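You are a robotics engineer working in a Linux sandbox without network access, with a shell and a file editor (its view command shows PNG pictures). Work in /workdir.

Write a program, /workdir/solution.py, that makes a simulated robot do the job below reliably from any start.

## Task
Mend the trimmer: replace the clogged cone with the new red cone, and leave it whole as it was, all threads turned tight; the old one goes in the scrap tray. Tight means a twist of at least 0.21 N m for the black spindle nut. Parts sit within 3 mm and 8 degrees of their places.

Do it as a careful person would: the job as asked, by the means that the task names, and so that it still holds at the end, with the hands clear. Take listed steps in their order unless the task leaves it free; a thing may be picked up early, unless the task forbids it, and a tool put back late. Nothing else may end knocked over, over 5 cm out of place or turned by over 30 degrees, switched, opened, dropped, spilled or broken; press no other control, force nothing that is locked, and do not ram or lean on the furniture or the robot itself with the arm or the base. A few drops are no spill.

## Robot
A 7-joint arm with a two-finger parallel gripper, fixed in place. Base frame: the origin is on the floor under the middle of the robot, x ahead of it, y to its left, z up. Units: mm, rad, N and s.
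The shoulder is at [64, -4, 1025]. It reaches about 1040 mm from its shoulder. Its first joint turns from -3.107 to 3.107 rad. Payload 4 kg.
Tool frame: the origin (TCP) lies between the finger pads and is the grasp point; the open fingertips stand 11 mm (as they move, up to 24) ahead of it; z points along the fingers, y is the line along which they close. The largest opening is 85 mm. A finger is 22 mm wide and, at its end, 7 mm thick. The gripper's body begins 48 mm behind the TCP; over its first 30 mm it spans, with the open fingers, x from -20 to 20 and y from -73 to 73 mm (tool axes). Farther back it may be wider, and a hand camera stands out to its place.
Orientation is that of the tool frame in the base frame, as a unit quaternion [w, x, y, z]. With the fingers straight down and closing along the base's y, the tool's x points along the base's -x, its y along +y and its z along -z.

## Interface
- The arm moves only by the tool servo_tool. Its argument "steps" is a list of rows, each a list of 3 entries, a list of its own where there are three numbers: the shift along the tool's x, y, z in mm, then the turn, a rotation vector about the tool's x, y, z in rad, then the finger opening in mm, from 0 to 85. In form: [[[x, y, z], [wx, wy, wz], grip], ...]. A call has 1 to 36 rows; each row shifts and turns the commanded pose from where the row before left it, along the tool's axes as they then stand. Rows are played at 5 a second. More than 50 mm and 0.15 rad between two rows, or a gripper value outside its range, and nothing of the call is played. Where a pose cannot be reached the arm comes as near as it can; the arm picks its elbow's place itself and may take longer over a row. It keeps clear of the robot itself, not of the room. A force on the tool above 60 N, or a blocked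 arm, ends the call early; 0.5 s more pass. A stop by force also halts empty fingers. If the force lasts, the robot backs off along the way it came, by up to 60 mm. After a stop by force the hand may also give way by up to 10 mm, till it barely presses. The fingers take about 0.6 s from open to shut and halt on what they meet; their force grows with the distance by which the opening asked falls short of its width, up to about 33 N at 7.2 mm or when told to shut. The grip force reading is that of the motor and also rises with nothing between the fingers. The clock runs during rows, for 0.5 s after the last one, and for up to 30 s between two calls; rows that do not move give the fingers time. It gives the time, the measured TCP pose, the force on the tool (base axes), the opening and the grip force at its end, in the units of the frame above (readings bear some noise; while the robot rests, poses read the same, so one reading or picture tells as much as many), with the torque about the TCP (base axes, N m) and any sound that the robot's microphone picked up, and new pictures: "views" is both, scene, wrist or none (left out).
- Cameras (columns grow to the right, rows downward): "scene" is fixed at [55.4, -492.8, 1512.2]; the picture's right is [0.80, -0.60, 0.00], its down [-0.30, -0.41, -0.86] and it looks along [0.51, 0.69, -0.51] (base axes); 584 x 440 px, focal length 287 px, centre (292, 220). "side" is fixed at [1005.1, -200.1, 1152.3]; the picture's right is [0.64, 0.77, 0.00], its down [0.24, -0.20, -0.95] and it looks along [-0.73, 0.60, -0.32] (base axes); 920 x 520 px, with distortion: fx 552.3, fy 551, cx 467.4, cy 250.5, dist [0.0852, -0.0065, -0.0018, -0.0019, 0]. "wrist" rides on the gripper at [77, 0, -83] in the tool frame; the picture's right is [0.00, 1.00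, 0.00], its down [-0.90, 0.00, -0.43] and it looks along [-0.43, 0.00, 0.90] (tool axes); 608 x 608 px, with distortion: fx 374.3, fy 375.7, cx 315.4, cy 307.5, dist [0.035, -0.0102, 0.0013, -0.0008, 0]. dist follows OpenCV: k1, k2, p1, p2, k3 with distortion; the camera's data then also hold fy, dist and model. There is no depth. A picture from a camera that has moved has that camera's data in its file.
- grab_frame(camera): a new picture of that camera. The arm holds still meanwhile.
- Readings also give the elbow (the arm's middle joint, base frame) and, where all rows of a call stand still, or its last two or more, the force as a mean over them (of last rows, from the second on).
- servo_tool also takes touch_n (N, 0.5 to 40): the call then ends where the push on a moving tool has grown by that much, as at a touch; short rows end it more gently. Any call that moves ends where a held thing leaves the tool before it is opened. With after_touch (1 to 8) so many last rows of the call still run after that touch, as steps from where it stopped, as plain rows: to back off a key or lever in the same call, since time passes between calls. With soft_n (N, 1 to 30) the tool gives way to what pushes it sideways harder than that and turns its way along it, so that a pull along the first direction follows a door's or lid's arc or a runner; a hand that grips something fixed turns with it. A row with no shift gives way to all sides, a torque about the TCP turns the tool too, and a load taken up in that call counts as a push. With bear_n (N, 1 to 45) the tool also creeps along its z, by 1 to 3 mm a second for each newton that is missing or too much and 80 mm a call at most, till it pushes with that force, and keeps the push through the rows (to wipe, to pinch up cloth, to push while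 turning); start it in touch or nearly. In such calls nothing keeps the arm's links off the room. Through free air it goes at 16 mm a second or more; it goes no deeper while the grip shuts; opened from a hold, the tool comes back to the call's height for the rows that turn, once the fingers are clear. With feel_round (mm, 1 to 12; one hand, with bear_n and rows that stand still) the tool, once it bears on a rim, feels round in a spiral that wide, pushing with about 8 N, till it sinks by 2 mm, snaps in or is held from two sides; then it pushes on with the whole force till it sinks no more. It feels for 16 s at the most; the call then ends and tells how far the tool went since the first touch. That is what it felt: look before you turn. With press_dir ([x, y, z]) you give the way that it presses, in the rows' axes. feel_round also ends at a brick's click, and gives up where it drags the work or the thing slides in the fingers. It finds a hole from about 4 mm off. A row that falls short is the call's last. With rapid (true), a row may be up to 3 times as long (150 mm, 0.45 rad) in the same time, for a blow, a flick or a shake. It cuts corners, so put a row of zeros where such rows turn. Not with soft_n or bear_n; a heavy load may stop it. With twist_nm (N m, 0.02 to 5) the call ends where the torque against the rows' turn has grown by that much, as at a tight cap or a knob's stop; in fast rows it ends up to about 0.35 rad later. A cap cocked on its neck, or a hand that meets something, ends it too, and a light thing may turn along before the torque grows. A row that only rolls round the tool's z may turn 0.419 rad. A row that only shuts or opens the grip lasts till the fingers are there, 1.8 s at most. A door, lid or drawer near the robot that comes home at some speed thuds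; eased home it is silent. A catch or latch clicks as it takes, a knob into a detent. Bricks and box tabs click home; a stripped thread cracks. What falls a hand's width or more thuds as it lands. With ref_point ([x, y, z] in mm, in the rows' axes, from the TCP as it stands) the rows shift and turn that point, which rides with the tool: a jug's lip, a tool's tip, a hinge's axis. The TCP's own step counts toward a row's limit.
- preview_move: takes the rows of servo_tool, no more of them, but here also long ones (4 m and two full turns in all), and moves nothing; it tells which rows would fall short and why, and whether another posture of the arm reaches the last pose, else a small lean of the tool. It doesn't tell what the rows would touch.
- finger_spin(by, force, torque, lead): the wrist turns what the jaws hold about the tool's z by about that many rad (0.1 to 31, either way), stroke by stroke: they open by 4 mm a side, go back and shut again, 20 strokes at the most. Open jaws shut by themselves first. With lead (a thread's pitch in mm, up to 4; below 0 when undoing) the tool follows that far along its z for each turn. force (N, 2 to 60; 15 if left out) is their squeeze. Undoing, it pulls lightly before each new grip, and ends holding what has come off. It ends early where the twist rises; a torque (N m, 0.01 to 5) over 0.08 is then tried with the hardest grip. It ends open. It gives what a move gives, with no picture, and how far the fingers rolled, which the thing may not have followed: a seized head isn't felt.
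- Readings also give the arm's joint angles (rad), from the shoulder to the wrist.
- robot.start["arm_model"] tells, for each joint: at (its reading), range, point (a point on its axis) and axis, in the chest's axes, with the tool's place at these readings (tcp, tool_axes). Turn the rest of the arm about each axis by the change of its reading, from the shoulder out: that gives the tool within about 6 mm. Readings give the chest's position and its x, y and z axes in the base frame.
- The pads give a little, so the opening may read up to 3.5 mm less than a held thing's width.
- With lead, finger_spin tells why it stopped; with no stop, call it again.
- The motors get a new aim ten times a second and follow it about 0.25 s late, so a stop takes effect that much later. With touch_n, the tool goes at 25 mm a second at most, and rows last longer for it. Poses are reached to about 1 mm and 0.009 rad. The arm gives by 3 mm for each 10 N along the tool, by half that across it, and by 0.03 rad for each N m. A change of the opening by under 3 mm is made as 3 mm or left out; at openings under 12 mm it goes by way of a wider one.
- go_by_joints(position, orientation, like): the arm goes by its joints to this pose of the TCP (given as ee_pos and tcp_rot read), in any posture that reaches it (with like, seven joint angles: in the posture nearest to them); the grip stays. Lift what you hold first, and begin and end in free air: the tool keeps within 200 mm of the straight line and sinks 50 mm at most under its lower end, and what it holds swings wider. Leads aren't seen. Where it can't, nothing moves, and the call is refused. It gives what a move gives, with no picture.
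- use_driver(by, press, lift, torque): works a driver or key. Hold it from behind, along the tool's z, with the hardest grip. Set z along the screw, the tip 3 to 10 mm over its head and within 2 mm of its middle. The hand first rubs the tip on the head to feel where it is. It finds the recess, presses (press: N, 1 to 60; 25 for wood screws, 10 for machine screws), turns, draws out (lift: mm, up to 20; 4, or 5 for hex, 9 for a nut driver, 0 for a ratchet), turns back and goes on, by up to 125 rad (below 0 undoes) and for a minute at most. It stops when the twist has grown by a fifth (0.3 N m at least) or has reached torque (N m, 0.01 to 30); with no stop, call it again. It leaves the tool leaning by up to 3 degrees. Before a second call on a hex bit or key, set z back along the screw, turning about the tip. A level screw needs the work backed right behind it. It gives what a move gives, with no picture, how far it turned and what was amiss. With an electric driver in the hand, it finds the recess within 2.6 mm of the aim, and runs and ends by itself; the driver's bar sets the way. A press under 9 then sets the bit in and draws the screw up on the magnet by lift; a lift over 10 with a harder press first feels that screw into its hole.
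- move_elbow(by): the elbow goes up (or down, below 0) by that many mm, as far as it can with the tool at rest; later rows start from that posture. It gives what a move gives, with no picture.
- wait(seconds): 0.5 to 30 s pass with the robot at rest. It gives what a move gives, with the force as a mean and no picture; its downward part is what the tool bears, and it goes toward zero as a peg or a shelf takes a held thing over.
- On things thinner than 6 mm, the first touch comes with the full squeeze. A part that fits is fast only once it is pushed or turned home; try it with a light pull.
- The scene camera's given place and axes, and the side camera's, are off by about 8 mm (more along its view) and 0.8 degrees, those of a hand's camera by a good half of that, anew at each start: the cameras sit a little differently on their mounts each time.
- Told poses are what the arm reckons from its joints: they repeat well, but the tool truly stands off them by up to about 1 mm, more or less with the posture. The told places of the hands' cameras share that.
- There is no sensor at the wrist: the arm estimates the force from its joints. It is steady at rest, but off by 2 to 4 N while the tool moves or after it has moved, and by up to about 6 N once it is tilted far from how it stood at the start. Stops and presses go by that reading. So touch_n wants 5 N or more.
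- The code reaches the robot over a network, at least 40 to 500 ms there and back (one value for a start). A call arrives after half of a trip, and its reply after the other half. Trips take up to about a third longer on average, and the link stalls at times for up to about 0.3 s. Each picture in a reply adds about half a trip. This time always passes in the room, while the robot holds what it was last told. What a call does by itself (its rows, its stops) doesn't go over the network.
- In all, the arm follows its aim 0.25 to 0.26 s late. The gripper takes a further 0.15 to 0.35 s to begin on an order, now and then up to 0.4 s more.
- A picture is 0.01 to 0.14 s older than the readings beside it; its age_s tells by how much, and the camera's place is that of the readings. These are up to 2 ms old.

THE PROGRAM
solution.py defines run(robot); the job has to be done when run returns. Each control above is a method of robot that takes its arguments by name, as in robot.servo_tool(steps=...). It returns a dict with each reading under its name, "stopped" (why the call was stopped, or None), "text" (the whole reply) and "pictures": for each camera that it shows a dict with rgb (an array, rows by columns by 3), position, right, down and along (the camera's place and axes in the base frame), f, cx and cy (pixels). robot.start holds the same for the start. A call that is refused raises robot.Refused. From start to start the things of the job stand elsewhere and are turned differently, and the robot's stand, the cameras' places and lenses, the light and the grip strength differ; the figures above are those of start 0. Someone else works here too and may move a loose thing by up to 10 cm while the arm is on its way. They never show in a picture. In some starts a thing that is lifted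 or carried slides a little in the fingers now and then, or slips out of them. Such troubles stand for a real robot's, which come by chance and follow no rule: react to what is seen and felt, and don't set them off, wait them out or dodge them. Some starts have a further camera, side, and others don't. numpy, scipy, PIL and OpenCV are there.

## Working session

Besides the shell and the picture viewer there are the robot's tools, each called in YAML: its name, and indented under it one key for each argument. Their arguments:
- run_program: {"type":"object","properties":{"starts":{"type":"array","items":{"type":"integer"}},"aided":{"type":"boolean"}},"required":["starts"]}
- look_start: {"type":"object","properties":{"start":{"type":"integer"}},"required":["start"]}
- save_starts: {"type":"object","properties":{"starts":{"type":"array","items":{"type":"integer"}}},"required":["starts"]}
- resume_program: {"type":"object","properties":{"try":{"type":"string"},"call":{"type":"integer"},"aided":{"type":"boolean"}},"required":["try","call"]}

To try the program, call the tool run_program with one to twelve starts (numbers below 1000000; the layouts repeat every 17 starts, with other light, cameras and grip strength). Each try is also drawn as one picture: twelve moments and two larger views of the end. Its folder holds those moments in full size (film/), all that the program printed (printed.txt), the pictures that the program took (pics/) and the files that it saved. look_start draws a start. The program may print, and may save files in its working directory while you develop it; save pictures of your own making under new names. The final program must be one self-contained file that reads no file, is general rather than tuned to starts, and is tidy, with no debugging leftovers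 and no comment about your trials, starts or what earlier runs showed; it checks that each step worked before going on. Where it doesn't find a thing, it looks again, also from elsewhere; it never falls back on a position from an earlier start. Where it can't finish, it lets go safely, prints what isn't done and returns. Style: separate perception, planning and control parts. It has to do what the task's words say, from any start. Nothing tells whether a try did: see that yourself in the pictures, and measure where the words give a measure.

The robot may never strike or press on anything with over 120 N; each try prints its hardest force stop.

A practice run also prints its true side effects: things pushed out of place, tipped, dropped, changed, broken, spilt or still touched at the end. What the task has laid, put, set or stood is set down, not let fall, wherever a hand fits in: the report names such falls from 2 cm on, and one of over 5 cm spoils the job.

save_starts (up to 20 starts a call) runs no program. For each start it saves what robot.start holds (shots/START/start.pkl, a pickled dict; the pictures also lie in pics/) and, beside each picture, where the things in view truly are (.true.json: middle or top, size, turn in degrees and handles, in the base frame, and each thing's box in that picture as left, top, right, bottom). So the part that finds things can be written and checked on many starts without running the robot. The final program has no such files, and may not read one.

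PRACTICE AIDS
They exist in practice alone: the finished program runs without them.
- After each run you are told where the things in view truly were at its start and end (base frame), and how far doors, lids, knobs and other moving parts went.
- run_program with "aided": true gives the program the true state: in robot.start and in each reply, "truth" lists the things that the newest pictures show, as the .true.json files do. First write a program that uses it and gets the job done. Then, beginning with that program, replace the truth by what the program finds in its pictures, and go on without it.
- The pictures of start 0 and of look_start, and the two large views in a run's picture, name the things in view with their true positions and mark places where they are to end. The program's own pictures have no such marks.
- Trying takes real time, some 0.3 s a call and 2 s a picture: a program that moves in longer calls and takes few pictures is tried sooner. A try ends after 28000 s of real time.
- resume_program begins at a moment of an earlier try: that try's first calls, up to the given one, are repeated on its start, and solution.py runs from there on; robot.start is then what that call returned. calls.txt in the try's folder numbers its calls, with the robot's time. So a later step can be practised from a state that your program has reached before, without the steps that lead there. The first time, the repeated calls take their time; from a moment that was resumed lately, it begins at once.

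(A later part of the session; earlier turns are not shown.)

```bash
cd /workdir; cut -c1-190 runs/011_start50/log.txt | sed -e 's/the commanded pose is now the measured one//' -e 's/stopped in row/STOP/' | awk '!/LOOK/'
```

```text
  1 go_by 0 t6.7 [609.9, 300.9, 1080.4] F[0.7, 0.2, -0.3] w85.1/0.0 q7 0.01 e1287 
  2 servo 1 t7.7 [610.5, 302.1, 1079.4] F[0.9, -0.9, -0.4] w85.1/0.1 q7 0.01 e1285 
     find_trimmer [543.4 469.9]
  4 servo 14 t12.0 [524.8, 452.2, 1041.0] F[-0.6, -0.8, 0.8] w85.1/0.0 q7 1.57 e1262 
     find_trimmer [538.7 471.8]
  6 servo 5 t15.4 [489.0, 422.4, 989.9] F[1.4, 0.8, 0.8] w85.1/0.1 q7 2.09 e1325 
  8 servo 3 t17.9 [538.7, 471.6, 940.8] F[1.6, -1.4, -0.3] w85.1/0.0 q7 2.13 e1243 
 10 servo 11 t21.9 [488.8, 422.7, 989.4] F[0.7, 0.3, -1.6] w85.1/0.1 q7 0.73 e1330 
 12 servo 3 t23.6 [538.0, 472.1, 939.8] F[0.7, 0.2, 0.4] w85.1/0.0 q7 0.74 e1246 
 14 servo 11 t26.9 [489.4, 422.5, 988.7] F[1.7, 0.0, 0.3] w85.1/0.0 q7 -0.66 e1329 
 16 servo 3 t28.6 [538.6, 472.2, 940.1] F[-0.3, -0.5, 1.0] w85.1/0.1 q7 -0.69 e1245 
 18 servo 11 t32.0 [489.1, 422.7, 989.0] F[1.1, 0.5, 1.6] w85.1/0.2 q7 -2.00 e1322 
 20 servo 3 t34.5 [538.3, 471.4, 940.9] F[1.4, -1.2, -0.6] w85.1/0.0 q7 -2.06 e1240 
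     calibrate ([-0.0006, 0.0027, 0.0025, 0.4588, 2.7543, -5.0001], [541.25, 471.45], 885.0)
 22 servo 5 t39.0 [540.9, 472.0, 938.2] F[0.2, -0.4, 1.0] w85.1/0.1 q7 -1.46 e1239 
 23 servo 1 t40.7 [540.8, 471.8, 938.7] F[0.3, 0.4, 0.1] w0.0/34.4 q7 -1.46 e1239 
 24 servo 1{'touch_n': 8} t42.4 [541.0, 471.4, 918.7] F[0.2, -0.3, 1.1] w0.0/33.8 q7 -1.45 e1238 
 25 servo 20{'touch_n': 6} t46.5 [540.7, 471.2, 908.5] F[0.3, 0.2, 0.8] w0.0/33.7 q7 -1.45 e1238 STOP 17: the force on the tool changed by as much as was asked; the commanded pose 
 26 servo 1 t47.4 [541.1, 471.0, 914.5] F[0.5, 0.9, -1.9] w0.0/34.3 q7 -1.45 e1239 
 27 servo 1 t48.9 [540.8, 471.0, 914.2] F[0.4, 1.0, -1.9] w46.4/0.1 q7 -1.45 e1239 
 29 servo 2 t50.4 [541.7, 471.1, 938.7] F[1.7, 0.6, -0.6] w46.4/0.0 q7 -1.46 e1239 
     calibrate ([0.0016, 0.0037, 0.0033, 0.223, 2.9666, -4.459], [541.22, 471.37], np.float64(884.5))
 30 servo 1 t57.5 [540.7, 471.3, 939.2] F[1.8, 0.9, -0.5] w85.1/0.1 q7 -1.46 e1240 
 31 servo 7 t59.7 [349.2, 626.8, 940.9] F[2.1, 0.5, 0.2] w85.1/0.1 q7 -1.41 e1209 
     find_part ('red cone', ('bench', [374.2, 685.8, 739.5], ''))
 33 servo 7 t62.8 [541.2, 472.0, 939.4] F[0.7, 0.4, 0.0] w85.1/0.0 q7 -1.32 e1241 
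     find_part ('spindle nut', ('spindle', [541.2, 471.4, 867.6], ''))
 35 servo 2 t64.5 [541.2, 471.7, 939.6] F[0.9, 0.1, 0.6] w85.1/0.1 q7 -1.48 e1241 
 36 servo 1 t66.0 [541.0, 471.4, 939.5] F[1.4, -0.1, -0.2] w46.4/0.1 q7 -1.48 e1240 
 37 servo 2{'touch_n': 8} t68.8 [540.8, 471.8, 893.6] F[0.5, 0.5, 1.1] w46.4/0.1 q7 -1.44 e1236 
 38 finge 0{'by': -12.566370614359172} t137.6 [541.1, 470.4, 895.9] F[1.3, -1.1, 0.8] w44.8/0.0 q7 1.46 e1238 fingers rolled: -12.566 | strokes: 6
 39 finge 0{'by': -12.566370614359172} t209.4 [540.9, 470.1, 899.7] F[1.0, 0.1, -0.6] w44.8/0.0 q7 1.45 e1240 fingers rolled: -12.566 | strokes: 5
 40 finge 0{'by': -12.566370614359172} t280.9 [541.5, 470.6, 907.9] F[0.6, -0.2, -1.6] w30.1/43.4 q7 1.45 e1243 fingers rolled: -12.566 | strokes: 5 | stopped: it has come off its thread and
     HOLD spindle nut [ 0.   0.  26.5] 0.0 30.1
 41 servo 2 t282.8 [541.7, 469.9, 940.4] F[0.2, 0.7, 0.2] w30.1/43.7 q7 1.48 e1241 
 42 servo 23 t288.6 [570.4, 441.0, 940.2] F[0.8, 0.0, 0.6] w30.1/43.5 q7 -1.46 e1241 
 43 servo 2{'touch_n': 8} t292.0 [570.5, 440.8, 874.0] F[1.3, -0.9, 0.9] w30.1/43.8 q7 -1.45 e1234 
 44 servo 17{'touch_n': 6} t296.1 [570.9, 441.4, 845.4] F[-1.5, -0.5, 6.0] w30.1/43.8 q7 -1.45 e1226 
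 45 servo 1 t297.9 [570.7, 441.4, 845.2] F[-0.6, 0.6, 1.7] w45.6/0.0 q7 -1.45 e1226 
 46 servo 4 t299.5 [570.5, 440.2, 936.1] F[0.6, -1.2, -2.0] w45.6/0.0 q7 -1.46 e1244 
 47 servo 1 t300.8 [570.5, 440.5, 936.4] F[0.9, -1.4, -1.4] w85.1/0.1 q7 -1.46 e1244 
 48 servo 1 t301.8 [570.8, 441.9, 939.3] F[1.2, -0.6, -1.9] w85.1/0.0 q7 -1.42 e1241 
     find_part ('spindle nut', ('plate', [570.6, 442.3, 819.5], ''))
 50 servo 2 t304.0 [541.1, 471.3, 940.1] F[0.7, -2.1, -0.6] w85.1/0.2 q7 -1.39 e1245 
     find_part ('flange', ('spindle', [541.2, 471.4, 859.5], ''))
 52 servo 11 t307.6 [541.3, 471.7, 939.8] F[1.0, 0.4, -0.1] w85.1/0.1 q7 -0.01 e1241 
 53 servo 1 t309.2 [541.2, 471.6, 939.6] F[0.9, 0.2, -0.1] w46.4/0.1 q7 -0.01 e1241 
 54 servo 2{'touch_n': 6} t312.1 [541.2, 471.5, 884.5] F[1.2, -0.1, 0.2] w46.4/0.0 q7 -0.02 e1236 
 55 servo 1 t314.1 [541.9, 471.4, 885.4] F[0.6, -1.8, 1.5] w24.8/43.4 q7 -0.02 e1237 
     HOLD flange [-0.  0. 25.] 0.0 24.8
 56 servo 3 t315.5 [541.1, 471.0, 938.4] F[0.6, 1.1, 0.5] w24.8/44.1 q7 -0.01 e1243 
 57 servo 12 t319.0 [511.7, 502.0, 939.8] F[0.9, -0.2, 0.2] w24.8/43.4 q7 1.44 e1238 
 58 servo 2{'touch_n': 8} t322.4 [511.8, 501.1, 872.0] F[1.1, -0.2, -0.1] w24.8/43.9 q7 1.42 e1230 
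 59 servo 17{'touch_n': 6} t326.7 [512.2, 501.6, 845.2] F[-0.2, -1.3, 1.1] w24.8/44.0 q7 1.41 e1221 STOP 17: the force on the tool changed by as much as was asked; the commanded po
 60 servo 1 t328.0 [512.2, 501.6, 845.2] F[0.0, -0.9, 0.7] w45.6/0.1 q7 1.41 e1221 
 61 servo 4 t329.5 [511.4, 501.7, 939.1] F[1.1, -0.2, -1.6] w45.6/0.1 q7 1.44 e1239 
 62 servo 1 t331.1 [511.6, 501.9, 939.4] F[1.2, -0.1, -0.8] w85.1/0.0 q7 1.44 e1238 
 63 servo 1 t332.1 [512.0, 501.7, 939.1] F[0.5, -0.9, 0.1] w85.1/0.0 q7 1.37 e1238 
     find_part ('flange', ('plate', [513.3, 502.2, 819.5], ''))
 65 servo 6 t335.1 [665.1, 324.4, 939.6] F[0.5, -1.3, 0.0] w85.1/0.0 q7 1.32 e1213 
 67 servo 5 t337.2 [541.3, 471.7, 938.9] F[0.8, 0.3, 1.0] w85.1/0.0 q7 1.25 e1240 
     find_part ('clogged cone', ('spindle', [541.2, 471.4, 823.5], ''))
 69 servo 20 t342.7 [541.3, 471.9, 939.6] F[1.1, 0.1, -0.6] w85.1/0.0 q7 -1.35 e1244 
 70 servo 1 t344.2 [541.3, 471.8, 939.6] F[0.9, 0.0, -0.5] w46.4/0.1 q7 -1.35 e1244 
 71 servo 3{'touch_n': 6} t348.4 [540.8, 471.1, 853.5] F[0.7, 0.4, 0.6] w46.4/0.1 q7 -1.33 e1232 
 72 servo 1 t350.2 [540.7, 470.9, 853.6] F[0.9, 0.7, 0.4] w25.6/43.9 q7 -1.33 e1233 
     HOLD clogged cone [ 0.2 -0.  30. ] 0.0 25.6
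 73 servo 4 t351.8 [540.9, 471.2, 939.4] F[1.8, -0.2, -0.1] w25.6/43.3 q7 -1.35 e1244 
 74 servo 5 t353.6 [664.9, 325.4, 938.5] F[0.4, -0.9, -1.0] w25.6/43.8 q7 -1.31 e1217 
 76 servo 12 t357.3 [663.8, 327.3, 939.7] F[0.5, -0.8, -1.6] w25.6/43.6 q7 0.28 e1219 
 77 servo 4{'touch_n': 8} t363.6 [663.3, 326.9, 801.3] F[0.8, 1.3, 0.8] w25.6/43.6 q7 0.28 e1197 
     over_tray_floor True
 79 servo 17{'touch_n': 6} t368.4 [663.7, 327.2, 773.6] F[0.5, -0.8, 0.6] w25.6/43.6 q7 0.28 e1185 STOP 17: the force on the tool changed by as much as was asked; the commanded pos
 80 servo 1 t369.8 [663.7, 327.2, 773.6] F[0.6, -0.7, 0.4] w46.4/0.0 q7 0.28 e1185 
 81 servo 7 t371.9 [663.4, 327.0, 939.2] F[1.6, 0.3, -0.7] w46.4/0.0 q7 0.29 e1216 
 82 servo 1 t373.4 [663.6, 327.1, 939.9] F[1.4, 0.1, -0.6] w85.1/0.1 q7 0.29 e1215 
 83 servo 1 t374.4 [663.6, 327.1, 939.9] F[1.3, 0.2, -0.6] w85.1/0.0 q7 0.29 e1215 
     find_part ('clogged cone', ('tray', [664.9, 329.5, 743.5], ''))
 85 servo 11 t378.5 [348.2, 628.0, 938.9] F[1.3, 0.4, -0.7] w85.1/0.1 q7 0.27 e1203 
     find_part ('red cone', ('bench', [374.8, 685.9, 739.5], ''))
 87 servo 4 t381.4 [373.6, 683.4, 939.0] F[0.4, -0.9, 0.0] w85.1/0.1 q7 -0.23 e1258 
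 88 servo 1 t382.7 [373.5, 683.4, 939.3] F[0.1, -1.2, 0.2] w46.4/0.1 q7 -0.23 e1258 
 89 servo 4{'touch_n': 8} t388.4 [374.2, 683.7, 814.7] F[0.1, -0.2, 1.3] w46.4/0.1 q7 -0.26 e1225 
     find_in_place ('red cone', None, [])
Trying again: the red cone isn't where it was.
 91 servo 5 t390.6 [373.4, 683.3, 939.1] F[0.4, 0.4, 1.1] w46.4/0.1 q7 -0.24 e1260 
 92 servo 1 t392.1 [373.4, 683.4, 939.7] F[-0.1, 0.3, 0.9] w85.1/0.0 q7 -0.23 e1260 
 93 servo 3 t393.7 [348.6, 626.6, 939.3] F[1.1, 0.9, 1.3] w85.1/0.0 q7 -0.23 e1211 
     find_part ('red cone', ('bench', [308.9, 673.3, 739.5], ''))
 95 servo 2 t395.8 [300.2, 646.9, 939.9] F[1.2, 0.3, -0.6] w85.1/0.1 q7 -0.24 e1212 
     find_part ('red cone', ('bench', [308.8, 673.2, 739.5], ''))
 97 servo 2 t398.2 [306.5, 672.0, 939.6] F[0.4, -0.9, 1.5] w85.1/0.1 q7 -0.28 e1247 
 98 servo 1 t399.7 [307.3, 671.3, 939.4] F[-0.2, -0.6, 2.5] w46.4/0.1 q7 -0.28 e1248 
 99 servo 4{'touch_n': 8} t405.5 [307.9, 671.5, 813.8] F[0.8, -1.0, 2.0] w46.4/0.0 q7 -0.30 e1219 
     find_in_place ('red cone', ('bench', [308.6, 673.1, 739.5], ''), [0.82])
101 servo 2{'touch_n': 6} t408.5 [306.7, 672.0, 771.0] F[-0.4, 0.9, 2.1] w46.4/0.1 q7 -0.31 e1200 
     find_in_place ('red cone', ('bench', [308.4, 673.1, 739.5], ''), [0.88])
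103 servo 1 t411.0 [307.7, 671.7, 771.3] F[-0.6, 0.6, 1.7] w25.6/43.7 q7 -0.32 e1200 
     HOLD red cone [-2.8  0.  31.4] 0.15 25.6
104 servo 7 t413.1 [307.5, 671.0, 939.2] F[1.4, -0.3, -0.7] w25.6/43.4 q7 -0.29 e1247 
105 servo 12 t416.3 [539.1, 472.6, 939.2] F[0.0, -0.4, -0.6] w25.6/43.1 q7 -1.46 e1249 
106 servo 1 t417.2 [540.3, 472.6, 934.1] F[0.6, -0.1, -0.1] w25.6/43.5 q7 -1.46 e1248 
107 servo 36{'touch_n': 6} t421.0 [540.5, 472.5, 912.6] F[0.7, -0.2, 0.0] w25.6/43.4 q7 -1.46 e1245 STOP 15: the force on the tool changed by as much as was asked; the commanded po
108 servo 1 t421.9 [540.5, 472.2, 915.6] F[0.6, -0.2, -1.0] w25.6/43.8 q7 -1.46 e1246 
109 servo 33{'touch_n': 6} t423.7 [540.5, 472.6, 912.5] F[1.2, 0.0, 1.4] w25.6/43.5 q7 -1.46 e1245 STOP 5: the force on the tool changed by as much as was asked; the commanded pose
110 servo 5{'bear_n': 8} t430.6 [540.1, 470.7, 855.3] F[0.7, 0.1, 1.2] w25.6/44.6 q7 -1.47 e1233 the tool went since the first touch: [-0.3, -1.7, -57.2] | STOP 5: it sank and bear
111 servo 1 t431.8 [540.1, 470.7, 855.2] F[0.3, 0.3, 0.9] w46.4/0.1 q7 -1.47 e1233 
112 servo 4 t433.4 [540.3, 470.6, 939.4] F[1.0, -1.5, -0.5] w46.4/0.2 q7 -1.46 e1250 
113 servo 1 t434.9 [540.3, 470.7, 939.5] F[0.7, -1.3, 0.2] w85.1/0.1 q7 -1.46 e1250 
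114 servo 2 t436.0 [540.1, 471.2, 939.3] F[1.8, -0.2, 0.2] w85.1/0.1 q7 -1.41 e1246 
     find_part ('red cone', ('spindle', [541.2, 471.4, 823.5], ''))
116 servo 2 t437.5 [512.6, 502.1, 938.9] F[0.9, -1.1, -0.5] w85.1/0.0 q7 -1.36 e1241 
     find_part ('flange', ('plate', [513.2, 501.9, 819.5], ''))
118 servo 21 t443.7 [513.6, 501.8, 939.3] F[0.9, -0.7, 1.0] w85.1/0.0 q7 1.39 e1238 
119 servo 1 t445.2 [513.4, 502.3, 939.6] F[1.3, 0.2, 0.8] w46.4/0.1 q7 1.38 e1237 
120 servo 2{'touch_n': 8} t449.1 [513.4, 501.9, 861.4] F[1.3, 0.0, 1.7] w46.4/0.1 q7 1.36 e1227 
     find_in_place ('flange', ('plate', [512.9, 502.1, 819.5], ''), [0.7])
122 servo 1{'touch_n': 6} t450.9 [512.6, 502.1, 843.7] F[0.8, -0.2, 0.5] w46.4/0.1 q7 1.35 e1220 
     find_in_place ('flange', ('plate', [513.5, 501.8, 819.5], ''), [0.69])
124 servo 1 t453.2 [512.9, 502.3, 844.7] F[0.9, -0.3, 0.6] w24.8/43.7 q7 1.35 e1220 
     HOLD flange [-0.8  0.  24.2] 0.0 24.8
125 servo 4 t454.8 [512.7, 503.0, 940.0] F[1.1, 0.2, 0.1] w24.8/43.9 q7 1.38 e1234 
126 servo 11 t457.8 [541.6, 472.1, 939.1] F[-0.1, -0.7, 0.5] w24.8/43.8 q7 0.01 e1241 
127 servo 1 t458.8 [541.8, 471.9, 927.2] F[0.7, -0.4, 0.4] w24.8/43.4 q7 0.01 e1241 
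128 servo 25{'touch_n': 6} t464.2 [542.2, 471.9, 888.9] F[1.2, -0.3, 0.7] w24.8/43.5 q7 0.01 e1237 STOP 24: the force on the tool changed by as much as was asked; the commanded pos
129 servo 1 t465.2 [542.1, 471.7, 892.0] F[0.9, 0.0, -1.6] w24.8/43.9 q7 0.01 e1238 
130 servo 7{'touch_n': 6} t467.0 [542.1, 471.8, 889.0] F[0.4, 0.3, 0.2] w24.8/43.5 q7 0.01 e1237 STOP 5: the force on the tool changed by as much as was asked; the commanded pose n
131 servo 5{'bear_n': 8} t475.2 [542.2, 470.3, 884.2] F[0.7, -0.2, -0.1] w24.3/43.9 q7 0.01 e1247 the tool went since the first touch: [-0.2, -1.6, -0.4] | STOP 5: it sank and bear
132 servo 1 t476.8 [542.1, 470.5, 884.2] F[0.4, -0.1, -0.5] w46.4/0.1 q7 0.01 e1247 
133 servo 3 t478.2 [542.5, 470.4, 939.3] F[1.5, 0.7, -0.2] w46.4/0.0 q7 0.01 e1251 
134 servo 1 t479.6 [542.6, 470.7, 939.4] F[1.1, -0.5, 0.6] w85.1/0.0 q7 0.01 e1252 
135 servo 1 t480.6 [541.8, 471.0, 939.7] F[0.7, -0.5, -0.4] w85.1/0.0 q7 0.01 e1243 
     find_part ('flange', ('spindle', [541.2, 471.4, 859.5], ''))
137 servo 2 t482.1 [571.3, 442.0, 940.1] F[0.0, 0.9, 0.8] w85.1/0.0 q7 0.01 e1240 
     find_part ('spindle nut', ('plate', [570.8, 442.3, 819.5], ''))
139 servo 11 t486.3 [570.3, 442.5, 939.9] F[0.8, 0.2, -0.2] w85.1/0.1 q7 -1.45 e1242 
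140 servo 1 t487.7 [571.0, 442.2, 940.0] F[1.0, -0.2, -0.7] w46.4/0.0 q7 -1.45 e1242 
141 servo 2{'touch_n': 8} t491.2 [571.5, 441.9, 870.1] F[0.4, 1.0, 1.4] w46.4/0.0 q7 -1.43 e1233 
     find_in_place ('spindle nut', ('plate', [570.9, 442.3, 819.5], ''), [0.84])
143 servo 1{'touch_n': 6} t493.3 [570.2, 441.7, 845.4] F[1.0, -0.3, 0.8] w46.4/0.1 q7 -1.43 e1227 
     find_in_place ('spindle nut', ('plate', [570.6, 442.5, 819.5], ''), [0.81])
145 servo 1 t495.6 [570.6, 442.1, 846.2] F[1.1, -0.1, 0.1] w30.1/43.8 q7 -1.43 e1225 
     HOLD spindle nut [-0.3 -0.  25.9] 0.0 30.1
146 servo 4 t497.1 [570.7, 442.0, 938.5] F[1.0, -0.3, 0.3] w30.1/43.6 q7 -1.45 e1237 
147 servo 23 t502.5 [541.2, 472.3, 939.8] F[2.0, -0.2, 0.1] w30.1/43.6 q7 1.50 e1240 
148 servo 1 t503.4 [541.8, 470.5, 928.4] F[1.2, 1.3, 0.8] w30.1/44.1 q7 1.50 e1241 
149 servo 16{'touch_n': 6} t507.1 [541.3, 471.5, 907.1] F[1.0, 0.8, 1.8] w30.1/43.1 q7 1.49 e1238 STOP 14: the force on the tool changed by as much as was asked; the commanded pose
150 servo 1 t508.0 [541.5, 471.5, 910.3] F[1.0, 1.0, -0.1] w30.1/43.4 q7 1.49 e1239 
151 servo 7{'touch_n': 6} t509.8 [541.3, 471.6, 906.9] F[-0.1, 1.4, 1.4] w30.1/43.8 q7 1.49 e1238 STOP 5: the force on the tool changed by as much as was asked; the commanded pose 
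152 servo 5{'bear_n': 8} t517.0 [541.6, 469.4, 902.0] F[1.2, 0.9, 0.0] w30.1/44.3 q7 1.49 e1241 the tool went since the first touch: [0.5, -2.0, -4.9] | STOP 5: it sank and bears a
153 finge 0{'by': 12.566370614359172} t567.7 [541.4, 470.0, 900.2] F[1.8, 0.5, -0.2] w44.8/0.1 q7 -1.51 e1241 fingers rolled: 12.566 | strokes: 5
154 finge 0{'by': 12.566370614359172} t629.3 [541.5, 470.6, 898.3] F[0.7, 0.1, 0.0] w44.8/0.0 q7 -1.53 e1233 fingers rolled: 12.566 | strokes: 5
155 finge 0{'by': 12.566370614359172} t690.9 [541.3, 469.9, 897.1] F[0.0, -0.2, 0.8] w44.8/0.2 q7 -1.53 e1230 fingers rolled: 12.566 | strokes: 5
156 finge 0{'by': 12.566370614359172} t704.1 [541.3, 470.5, 897.2] F[1.5, 0.1, -0.6] w44.0/0.0 q7 -1.84 e1231 fingers rolled: 0.035 | strokes: 2 | stopped: the twist at the wrist rose to the
157 servo 1 t705.6 [541.3, 470.5, 897.2] F[1.6, 0.0, -0.7] w47.2/0.1 q7 -1.84 e1231 
158 servo 2 t706.7 [541.5, 470.4, 938.2] F[1.6, 0.8, -1.0] w46.7/0.1 q7 -1.84 e1238 
159 servo 1 t708.2 [541.5, 470.8, 939.4] F[0.9, 0.8, -0.9] w85.1/0.1 q7 -1.85 e1238 
160 servo 3 t709.6 [540.8, 471.3, 939.5] F[1.8, 0.6, 0.4] w85.1/0.0 q7 -1.55 e1244 
     find_part ('spindle nut', ('spindle', [541.2, 471.4, 868.9], ''))
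Done: the red cone is fitted, the nut is tight and the clogged cone is in the tray.
162 servo 1 t711.7 [541.1, 471.2, 940.3] F[1.6, 0.5, 0.7] w46.1/0.1 q7 -1.55 e1245 
163 servo 1 t713.2 [541.1, 471.2, 940.2] F[1.4, 0.5, 0.5] w85.1/0.1 q7 -1.55 e1245 
164 servo 2 t714.4 [536.2, 467.3, 1000.4] F[3.1, 0.6, -1.1] w85.1/0.2 q7 -1.53 e1246 
```

View /workdir/runs/011_start50/film.png

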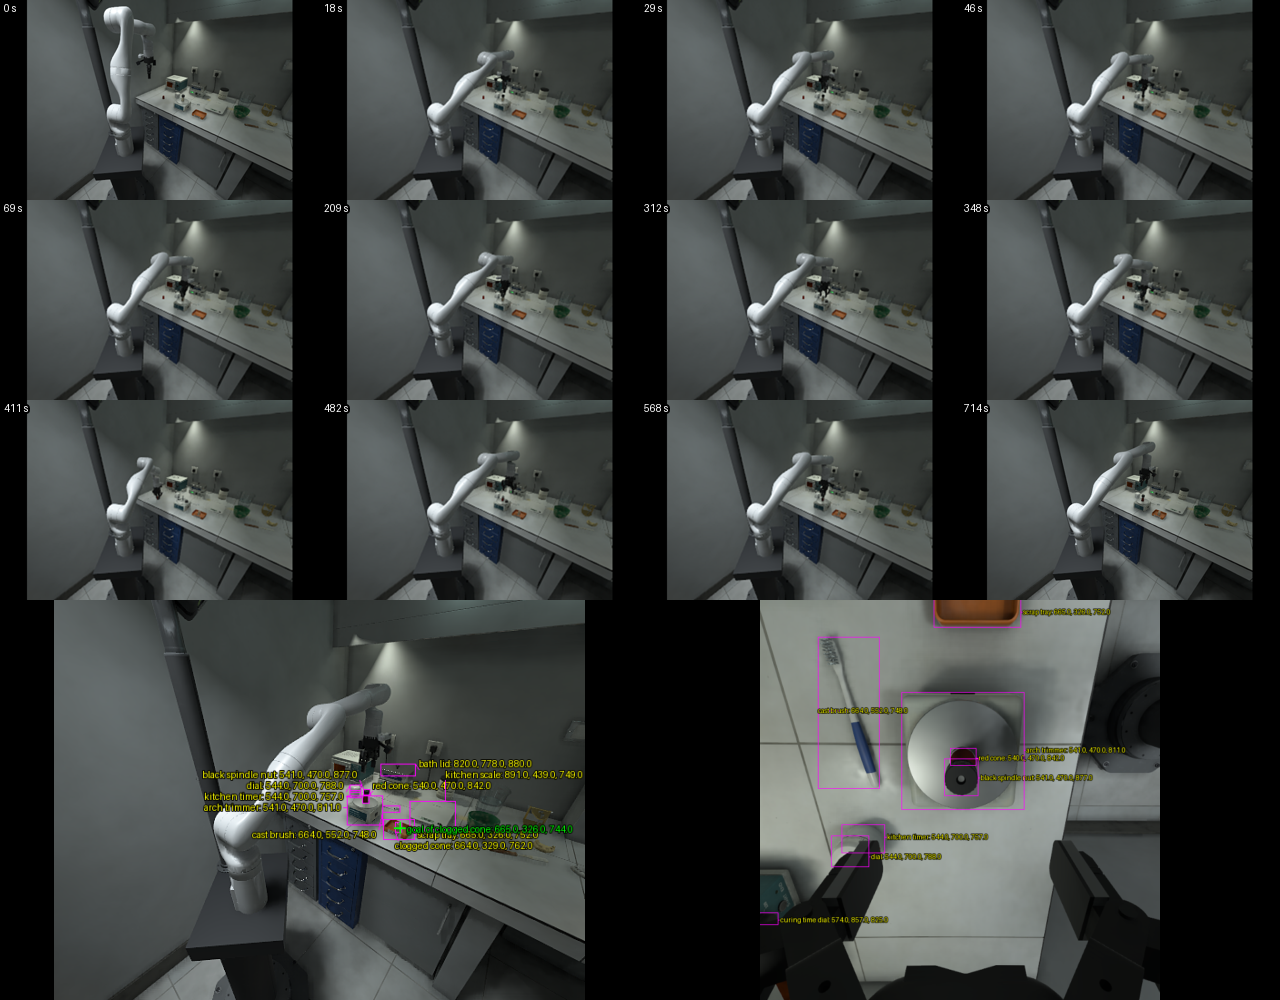

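```bash
cd /workdir && cat build.sh && wc -l src/*.py dev/tail.py && cat src/a_head.py src/b_perc.py
```

```text
#!/bin/sh
cd /workdir; cat src/a_head.py src/b_perc.py src/c_plan.py src/d_ctrl.py > solution.py
[ "$1" = dev ] && cat dev/tail.py >> solution.py
[ -n "$2" ] && cat dev/$2 >> solution.py
python -c "import ast;ast.parse(open('solution.py').read())" && wc -l solution.py
  126 src/a_head.py
  356 src/b_perc.py
  177 src/c_plan.py
  444 src/d_ctrl.py
   44 dev/tail.py
 1147 total
"""Replace the clogged cone of the bench trimmer with the new red one.

The nut and the flange come off the spindle and wait on the trimmer's plate,
the clogged cone goes in the scrap tray, and the red cone, the flange and the
nut go back on. Lengths are in mm and angles in rad, in the robot's base frame.
"""
from contextlib import suppress
from dataclasses import dataclass, replace
from functools import partial
from itertools import product

import cv2
import numpy as np
from scipy.optimize import least_squares
from scipy.spatial.transform import Rotation

UP = np.array([0.0, 0.0, 1.0])

# The furniture of the job; heights count from the bench top.
NOMINAL_BENCH_Z = 740.0
BODY_HALF_WIDTH = 66.0
PLATE_RADIUS = 61.4
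PLATE_HEIGHT = 80.0
SPINDLE_HEIGHT = 141.0
THREAD_START = 136.0
THREAD_PITCH = 1.25
TRAY_SIZE = np.array([110.0, 90.0])
TRAY_FLOOR = 4.0
TRAY_RIM = 25.0


@dataclass(frozen=True)
class Part:
    """A round part that threads onto the spindle."""
    name: str
    height: float
    foot_radius: float
    top_radius: float
    bore_radius: float
    seat: float      # height of its foot on the assembled trimmer
    grip: float      # height of the TCP over its foot in an upright grasp
    colour: str

    def radius_at(self, height):
        return self.foot_radius + (self.top_radius - self.foot_radius) * height / self.height


NUT = Part("spindle nut", 16.0, 14.4, 14.4, 4.25, 129.0, 26.5, "black")
FLANGE = Part("flange", 9.0, 12.5, 12.5, 4.8, 120.0, 25.0, "steel")
OLD_CONE = Part("clogged cone", 36.0, 14.0, 10.1, 4.35, 84.0, 30.0, "beige")
NEW_CONE = Part("red cone", 36.0, 14.0, 10.1, 4.35, 84.0, 30.0, "red")
CONES = (OLD_CONE, NEW_CONE)
LOOSE_SUPPORTS = ("plate", "tray", "bench")


@dataclass(frozen=True, eq=False)
class Spot:
    """Where a part is: the middle of its foot, its axis, and what it rests on."""
    foot: np.ndarray
    axis: np.ndarray
    support: str

    @property
    def upright(self):
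        return self.axis[2] > 0.9


@dataclass(eq=False)
class Tray:
    centre: np.ndarray
    heading: float   # of its long side

    def holds(self, xy):
        offset = turned(np.asarray(xy)[:2] - self.centre, -self.heading)
        return bool(np.all(np.abs(offset) < TRAY_SIZE / 2 - 5))


@dataclass(eq=False)
class Site:
    """The trimmer and the tray as last measured."""
    spindle: np.ndarray
    bench_z: float = NOMINAL_BENCH_Z
    heading: float = 0.0
    tray: Tray = None

    def support_at(self, xy):
        """The name of the surface that a loose thing would rest on there."""
        offset = np.asarray(xy)[:2] - self.spindle
        if np.linalg.norm(offset) < 12:
            return "spindle"
        if np.abs(turned(offset, -self.heading)).max() < BODY_HALF_WIDTH:
            return "plate"
        return "tray" if self.tray and self.tray.holds(xy) else "bench"

    def level(self, support, part):
        heights = {"spindle": part.seat, "plate": PLATE_HEIGHT, "tray": TRAY_FLOOR, "bench": 0.0}
        return self.bench_z + heights[support]


def wrap(angle):
    return (angle + np.pi) % (2 * np.pi) - np.pi


def direction(angle):
    return np.stack([np.cos(angle), np.sin(angle)], axis=-1)


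def bearing(vector):
    return float(np.arctan2(vector[1], vector[0]))


def turned(xy, angle):
    cos, sin = np.cos(angle), np.sin(angle)
    return xy @ np.array([[cos, sin], [-sin, cos]])


def at_height(xy, z):
    xy = np.asarray(xy, float)[..., :2]
    return np.concatenate([xy, np.full(xy.shape[:-1] + (1,), float(z))], axis=-1)


def apart(a, b):
    """Distance between two points as seen from above."""
    return float(np.linalg.norm(np.asarray(a)[:2] - np.asarray(b)[:2]))


# =============================================================================
# Perception
# =============================================================================

AS_TOLD = np.zeros(6)
COMPASS = direction(np.linspace(0, 2 * np.pi, 32, endpoint=False))


class Camera:
    """The geometry of a picture; `mount` is a turn and a shift in the camera's axes."""

    def __init__(self, picture, mount=AS_TOLD):
        told = np.column_stack([picture[key] for key in ("right", "down", "along")])
        told = Rotation.from_matrix(told).as_matrix()
        self.axes = told @ Rotation.from_rotvec(mount[:3]).as_matrix()
        self.origin = np.asarray(picture["position"], float) + told @ mount[3:]
        self.focal = np.array([picture["f"], picture.get("fy") or picture["f"]])
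        self.centre = np.array([picture["cx"], picture["cy"]])
        dist = picture.get("dist")
        self.dist = np.zeros(5) if dist is None else np.asarray(dist, float)

    def project(self, points):
        local = (np.asarray(points, float) - self.origin) @ self.axes
        flat = np.clip(local[..., :2] / np.maximum(local[..., 2:], 1e-3), -1.6, 1.6)
        x, y = flat[..., 0], flat[..., 1]
        k1, k2, p1, p2, k3 = self.dist
        r2 = x * x + y * y
        gain = 1 + r2 * (k1 + r2 * (k2 + r2 * k3))
        u = x * gain + 2 * p1 * x * y + p2 * (r2 + 2 * x * x)
        v = y * gain + 2 * p2 * x * y + p1 * (r2 + 2 * y * y)
        return np.stack([u, v], axis=-1) * self.focal + self.centre

    def on_plane(self, pixels, z):
        """Where the rays through these pixels meet the level plane at height z."""
        flat = ((np.asarray(pixels, float) - self.centre) / self.focal).reshape(-1, 1, 2)
        flat = cv2.undistortPoints(flat, np.eye(3), self.dist).reshape(-1, 2)
        rays = np.column_stack([flat, np.ones(len(flat))]) @ self.axes.T
        return self.origin[:2] + rays[:, :2] * (z - self.origin[2]) / np.minimum(rays[:, 2:], -1e-3)

    def pixel_size(self, point):
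        return float(np.linalg.norm(point - self.origin) / self.focal[0])


class View(Camera):
    """A picture, balanced so that the bench is neutral and has a brightness near 1."""

    def __init__(self, picture, mount=AS_TOLD):
        super().__init__(picture, mount)
        self.picture = picture
        rgb = picture["rgb"].astype(np.float32)
        grey = rgb.mean(axis=2)
        bright = grey >= np.percentile(grey, 60)
        cast = np.median(rgb[bright] / (grey[bright, None] + 1e-3), axis=0)
        self.rgb = (rgb / (cast * np.median(grey[bright]) + 1e-3)).astype(np.float32)
        self.grey = self.rgb.mean(axis=2)
        self._masks = {}

    def sample(self, image, points, outside=0.0):
        pixels = self.project(points).astype(np.float32)
        return cv2.remap(image, pixels[..., 0], pixels[..., 1], cv2.INTER_LINEAR, borderValue=outside)

    def colour_mask(self, colour):
        if not self._masks:
            red, green, blue = cv2.split(cv2.GaussianBlur(self.rgb, (0, 0), 1.0) + 0.02)
            g, b = green / red, blue / red
            masks = {"orange": (g < 0.75) & (g - b > 0.19) & (red > 0.1),
                     "red": (g < 0.7) & (g - b < 0.19) & (red > 0.1),
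                     "beige": (g > 0.78) & (g < 1.02) & (g - b > 0.09) & (b < 0.88) & (red > 0.2),
                     "black": (g > 0.7) & (green < 0.5),
                     "steel": (b > 0.88) & (green > 0.42)}
            self._masks = {name: mask.astype(np.uint8) for name, mask in masks.items()}
        return self._masks[colour]

    def share(self, colour, points):
        """The share of these points that show in the given colour."""
        return float(self.sample(self.colour_mask(colour), points.reshape(1, -1, 3)).mean())

    def blobs(self, colour, opening=3):
        """The outlines, in pixels, of the patches of one colour."""
        kernel = cv2.getStructuringElement(cv2.MORPH_ELLIPSE, (opening, opening))
        mask = cv2.morphologyEx(self.colour_mask(colour), cv2.MORPH_OPEN, kernel)
        mask = cv2.morphologyEx(mask, cv2.MORPH_CLOSE, kernel)
        contours, _ = cv2.findContours(mask, cv2.RETR_EXTERNAL, cv2.CHAIN_APPROX_NONE)
        return [contour[:, 0].astype(float) for contour in contours if len(contour) >= 8]

    def edges(self, points, erase=0):
        """The gradient of log brightness over a level grid, as complex numbers per cell.

        Dark lines under `erase` cells wide are left out.
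        """
        patch = np.log(self.sample(self.grey, points, np.nan) + 0.08)
        if erase:
            patch = cv2.morphologyEx(patch, cv2.MORPH_CLOSE, np.ones((erase, erase), np.uint8))
        patch = cv2.GaussianBlur(patch, (0, 0), 1.0)
        dx, dy = (np.nan_to_num(cv2.Sobel(patch, cv2.CV_32F, *order)) for order in ((1, 0), (0, 1)))
        return (dx + 1j * dy) / 8


def level_grid(centre, z, cells, cell):
    """A square of points at height z, reaching `cells` cells to each side of the centre."""
    steps = np.arange(-cells, cells + 1) * cell
    return at_height(np.dstack(np.meshgrid(centre[0] + steps, centre[1] + steps)), z)


def circle(centre, radius, axis=UP):
    across = np.cross(axis, [1.0, 0.0, 0.0] if abs(axis[2]) > 0.5 else UP)
    across /= np.linalg.norm(across)
    return centre + radius * COMPASS @ np.array([across, np.cross(axis, across)])


def match_rings(view, near, z, radii, reach, count=1):
    """The best places, as (score, xy), for level concentric circles within `reach` of `near`.

    Edges count by their direction alone, so it doesn't matter which side is brighter.
    """
    if view.origin[2] - z < 50:
        return []
    cell = max(0.8 * (view.origin[2] - z) / view.focal[0], reach / 400, 0.3)
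    pad = int(max(radii) / cell) + 4
    points = level_grid(near, z, int(reach / cell) + 1 + pad, cell)
    edges = view.edges(points)
    field = edges ** 2 / (np.abs(edges) ** 2 + 0.008 ** 2)

    rows, columns = np.mgrid[-pad:pad + 1, -pad:pad + 1]
    offset = columns + 1j * rows
    scores = []
    for radius in radii:
        band = np.exp(-0.5 * (np.abs(offset) - radius / cell) ** 2)
        kernel = (band / band.sum() * np.exp(2j * np.angle(offset))).astype(np.complex64)
        scores.append(cv2.filter2D(field.real, -1, kernel.real) + cv2.filter2D(field.imag, -1, kernel.imag))
    score = np.prod(np.maximum(scores, 0), axis=0) ** (1 / len(radii))

    peaks = (score > 0.1) & (score == cv2.dilate(score, np.ones((7, 7), np.uint8)))
    peaks &= np.linalg.norm(points[..., :2] - np.asarray(near)[:2], axis=2) <= reach
    matches = []
    for row, column in np.argwhere(peaks)[np.argsort(-score[peaks])[:count]]:
        lines = (score[row, column - 1:column + 2], score[row - 1:row + 2, column])
        shift = np.array([(a - c) / (2 * (a - 2 * b + c) - 1e-9) for a, b, c in lines])
        matches.append((float(score[row, column]), points[row, column, :2] + cell * shift))
    return matches


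def facing_arc(view, centre, radius, half_angle):
    """Points of a level circle on the side that faces the camera."""
    angles = bearing(view.origin - centre) + np.linspace(-half_angle, half_angle, 15)
    return at_height(centre[:2] + radius * direction(angles), centre[2])


def find_top_face(view, part, near, z, reach, least=0.45):
    """Places within `reach` of `near` that show the part's top face at height z, as (score, xy)."""
    middle = (part.top_radius + part.bore_radius) / 2
    return [(score, xy)
            for score, xy in match_rings(view, near, z, (part.top_radius, part.bore_radius), reach, 4)
            if score > least and view.share(part.colour, circle(at_height(xy, z), middle)) > 0.6]


def find_trays(view, bench_z):
    """Orange patches, as (misfit to the tray's size, tray), best first."""
    found = []
    for outline in view.blobs("orange"):
        ground = view.on_plane(outline, bench_z + 0.7 * TRAY_RIM).astype(np.float32)
        centre, size, degrees = cv2.minAreaRect(ground)
        heading = np.radians(degrees) + (np.pi / 2 if size[1] > size[0] else 0)
        misfit = np.abs(np.log((np.sort(size)[::-1] + 1) / TRAY_SIZE)).max()
        found.append((float(misfit), Tray(np.array(centre), heading)))
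    return sorted(found, key=lambda item: item[0])


def find_trimmer(view, bench_z):
    """The spindle of the assembled trimmer: a round plate with the black nut over its middle."""
    plate_z = bench_z + PLATE_HEIGHT
    below = view.on_plane(view.centre, plate_z)[0]
    for score, xy in match_rings(view, below, plate_z, (PLATE_RADIUS,), 330, 3):
        nuts = find_top_face(view, NUT, xy, bench_z + NUT.seat + NUT.height, 12)
        if score > 0.35 and nuts:
            return nuts[0][1]
    return None


def calibrate(pictures, spindle, z):
    """The hand camera's mount and the spindle's place, from pictures of the nut's top at height z.

    Gives (mount, spindle), or None where the pictures don't agree on them.
    """
    spread = np.array([0.01, 0.01, 0.01, 8.0, 8.0, 8.0])
    guess = np.r_[AS_TOLD, spindle]
    for reach in (30, 6, 3):
        sightings = []
        for picture in pictures:
            view = View(picture, guess[:6])
            for _, xy in find_top_face(view, NUT, guess[6:], z, reach)[:1]:
                sightings.append((picture, view.project(at_height(xy, z))))
        if len(sightings) < 4:
            return None

        def errors(values):
            misses = [Camera(picture, values[:6]).project(at_height(values[6:], z)) - pixel
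                      for picture, pixel in sightings]
            return np.r_[np.concatenate(misses), 0.5 * values[:6] / spread]

        fit = least_squares(errors, guess, loss="soft_l1", f_scale=0.5, x_scale=np.r_[spread, 1, 1])
        guess = fit.x
    agreed = len(sightings) >= len(pictures) - 2 and np.median(np.abs(fit.fun[:-6])) < 1.0
    return (guess[:6], guess[6:]) if agreed else None


def body_heading(views, site):
    """How the trimmer's square body is turned, from the straight edges round its plate."""
    points = level_grid(site.spindle, site.bench_z + PLATE_HEIGHT - 5, 120, 1.0)
    radius = np.linalg.norm(points[..., :2] - site.spindle, axis=2)
    edges = np.concatenate([view.edges(points)[(radius > PLATE_RADIUS + 8) & (radius < 105)]
                            for view in views])
    return float(np.angle(np.sum(edges ** 4 / (np.abs(edges) ** 2 + 0.01 ** 2) ** 2)) / 4)


def cone_on_spindle(view, cone, site):
    """Whether the spindle shows this cone's colour all the way down to its seat."""
    seat = at_height(site.spindle, site.level("spindle", cone))
    return all(view.share(cone.colour, facing_arc(view, seat + height * UP, cone.radius_at(height), 0.7))
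               > 0.6 for height in (5.0, 10.0))


def cone_covered(view, cone, site):
    """Whether something hides the top face of the cone on the spindle."""
    top = at_height(site.spindle, site.level("spindle", cone) + cone.height)
    return view.share(cone.colour, facing_arc(view, top, 7.5, 1.5)) < 0.3


def nut_height(view, site):
    """The height of the nut's foot on the spindle, or None if it isn't there."""
    tops = site.level("spindle", NUT) + NUT.height + np.arange(-2.0, 14.0, 2.0)
    faces = [(score, at_height(xy, z)) for z in tops
             for score, xy in find_top_face(view, NUT, site.spindle, z, 2.0)]
    if not faces:
        return None
    ray = max(faces, key=lambda face: face[0])[1] - view.origin
    along = (site.spindle - view.origin[:2]) @ ray[:2] / (ray[:2] @ ray[:2])
    return float(view.origin[2] + along * ray[2] - NUT.height)


def find_on_spindle(view, part, site):
    z = site.level("spindle", part)
    if part is NUT:
        z = nut_height(view, site)
        there = z is not None
    elif part is FLANGE:
        there = any(cone_on_spindle(view, cone, site) and cone_covered(view, cone, site) for cone in CONES)
    else:
        there = cone_on_spindle(view, part, site)
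    return Spot(at_height(site.spindle, z), UP, "spindle") if there else None


def find_standing(view, part, site, near, reach):
    found = []
    for support in LOOSE_SUPPORTS:
        z = site.level(support, part)
        found += [(score, Spot(at_height(xy, z), UP, support))
                  for score, xy in find_top_face(view, part, near, z + part.height, reach, 0.55)
                  if site.support_at(xy) == support]
    return max(found, key=lambda item: item[0])[1] if found else None


def lying_spot(cone, site, support, values):
    """A cone on its side with its middle over (x, y) and its top towards a heading."""
    x, y, heading = values
    slant = np.arctan((cone.foot_radius - cone.top_radius) / cone.height)
    axis = np.r_[np.cos(slant) * direction(heading), -np.sin(slant)]
    middle = np.array([x, y, site.level(support, cone) + cone.radius_at(cone.height / 2)])
    return Spot(middle - axis * cone.height / 2, axis, support)


def silhouette(camera, part, spot):
    """The pixels of a part's two rims."""
    return camera.project(np.r_[circle(spot.foot, part.foot_radius, spot.axis),
                                circle(spot.foot + part.height * spot.axis, part.top_radius, spot.axis)])


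def find_lying(view, cone, site, near, reach):
    """A cone on its side, by fitting its silhouette to the patches of its colour."""
    found = []
    for outline, support in product(view.blobs(cone.colour, 5), LOOSE_SUPPORTS):
        z = site.level(support, cone) + cone.foot_radius
        xy = view.on_plane(outline.mean(axis=0), z)[0]
        scale = view.pixel_size(at_height(xy, z))
        seen = (outline @ COMPASS.T).max(axis=0)
        if (apart(xy, near) > reach + cone.height / 2 or site.support_at(xy) != support
                or not 20 < scale * np.ptp(outline, axis=0).max() < 70):
            continue

        def errors(values):
            model = silhouette(view, cone, lying_spot(cone, site, support, values))
            excess = (model @ COMPASS.T).max(axis=0) - seen
            return scale * (excess - np.clip(excess.mean(), 0.0, 2.0))

        for heading in np.arange(6) * np.pi / 3:
            fit = least_squares(errors, np.r_[xy, heading], loss="soft_l1", f_scale=0.5, max_nfev=20)
            found.append((np.sqrt(np.mean(fit.fun ** 2)), lying_spot(cone, site, support, fit.x)))
    misfit, spot = min(found, key=lambda item: item[0], default=(np.inf, None))
    return spot if misfit < 1.2 else None


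def find_part(view, part, site, near, reach):
    """The part's spot if it shows within about `reach` of `near`, else None."""
    spot = None
    if 50 < apart(view.origin, site.spindle) < 160:
        spot = find_on_spindle(view, part, site)
    spot = spot or find_standing(view, part, site, near, reach)
    if spot is None and part in CONES:
        spot = find_lying(view, part, site, near, reach)
    return spot


def find_in_place(view, part, site, spot):
    """A loose part's spot measured from close by, or None if it isn't where it was."""
    if spot.upright:
        radii = (part.top_radius, part.bore_radius)
        matches = match_rings(view, spot.foot, spot.foot[2] + part.height, radii, 4.0)
        return next((replace(spot, foot=at_height(xy, spot.foot[2])) for score, xy in matches if score > 0.4), None)
    again = find_lying(view, part, site, spot.foot, 10.0)
    same = again and apart(again.foot, spot.foot) < 5 and again.axis @ spot.axis > 0.97
    return again if same else None


def find_tray(view, site):
    """The tray, if all of it shows."""
    return next((tray for misfit, tray in find_trays(view, site.bench_z)
                 if misfit < 0.13 and apart(tray.centre, site.spindle) < 500), None)


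def over_tray_floor(view, site, xy):
    """Whether the tray shows round a place where something is about to be set down."""
    floor = at_height(xy, site.bench_z + TRAY_FLOOR)
    return view.share("orange", facing_arc(view, floor, 28.0, 1.2)) > 0.7


class Clutter:
    """Where the bench round a part shows the edges of other things."""
    CELL = 1.5
    CELLS = 90

    def __init__(self, view, part, spot, bench_z):
        points = level_grid(spot.foot, bench_z, self.CELLS, self.CELL)
        self.corner = points[0, 0, :2]
        slope = np.abs(view.edges(points, erase=4))
        own = np.zeros(view.grey.shape, np.uint8)
        cv2.fillConvexPoly(own, cv2.convexHull(silhouette(view, part, spot).astype(np.int32)), 1)
        shade = cv2.getStructuringElement(cv2.MORPH_ELLIPSE, (21, 21))
        slope[cv2.dilate(view.sample(own, points), shade) > 0] = 0
        marked = cv2.dilate(np.clip(slope / 0.02 - 1, 0, 1), np.ones((7, 7), np.uint8))
        self.map = cv2.GaussianBlur(marked, (0, 0), 4.0)

    def at(self, points):
        cells = np.clip(np.rint((points[:, :2] - self.corner) / self.CELL), 0, 2 * self.CELLS).astype(int)
        return self.map[cells[:, 1], cells[:, 0]]
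```

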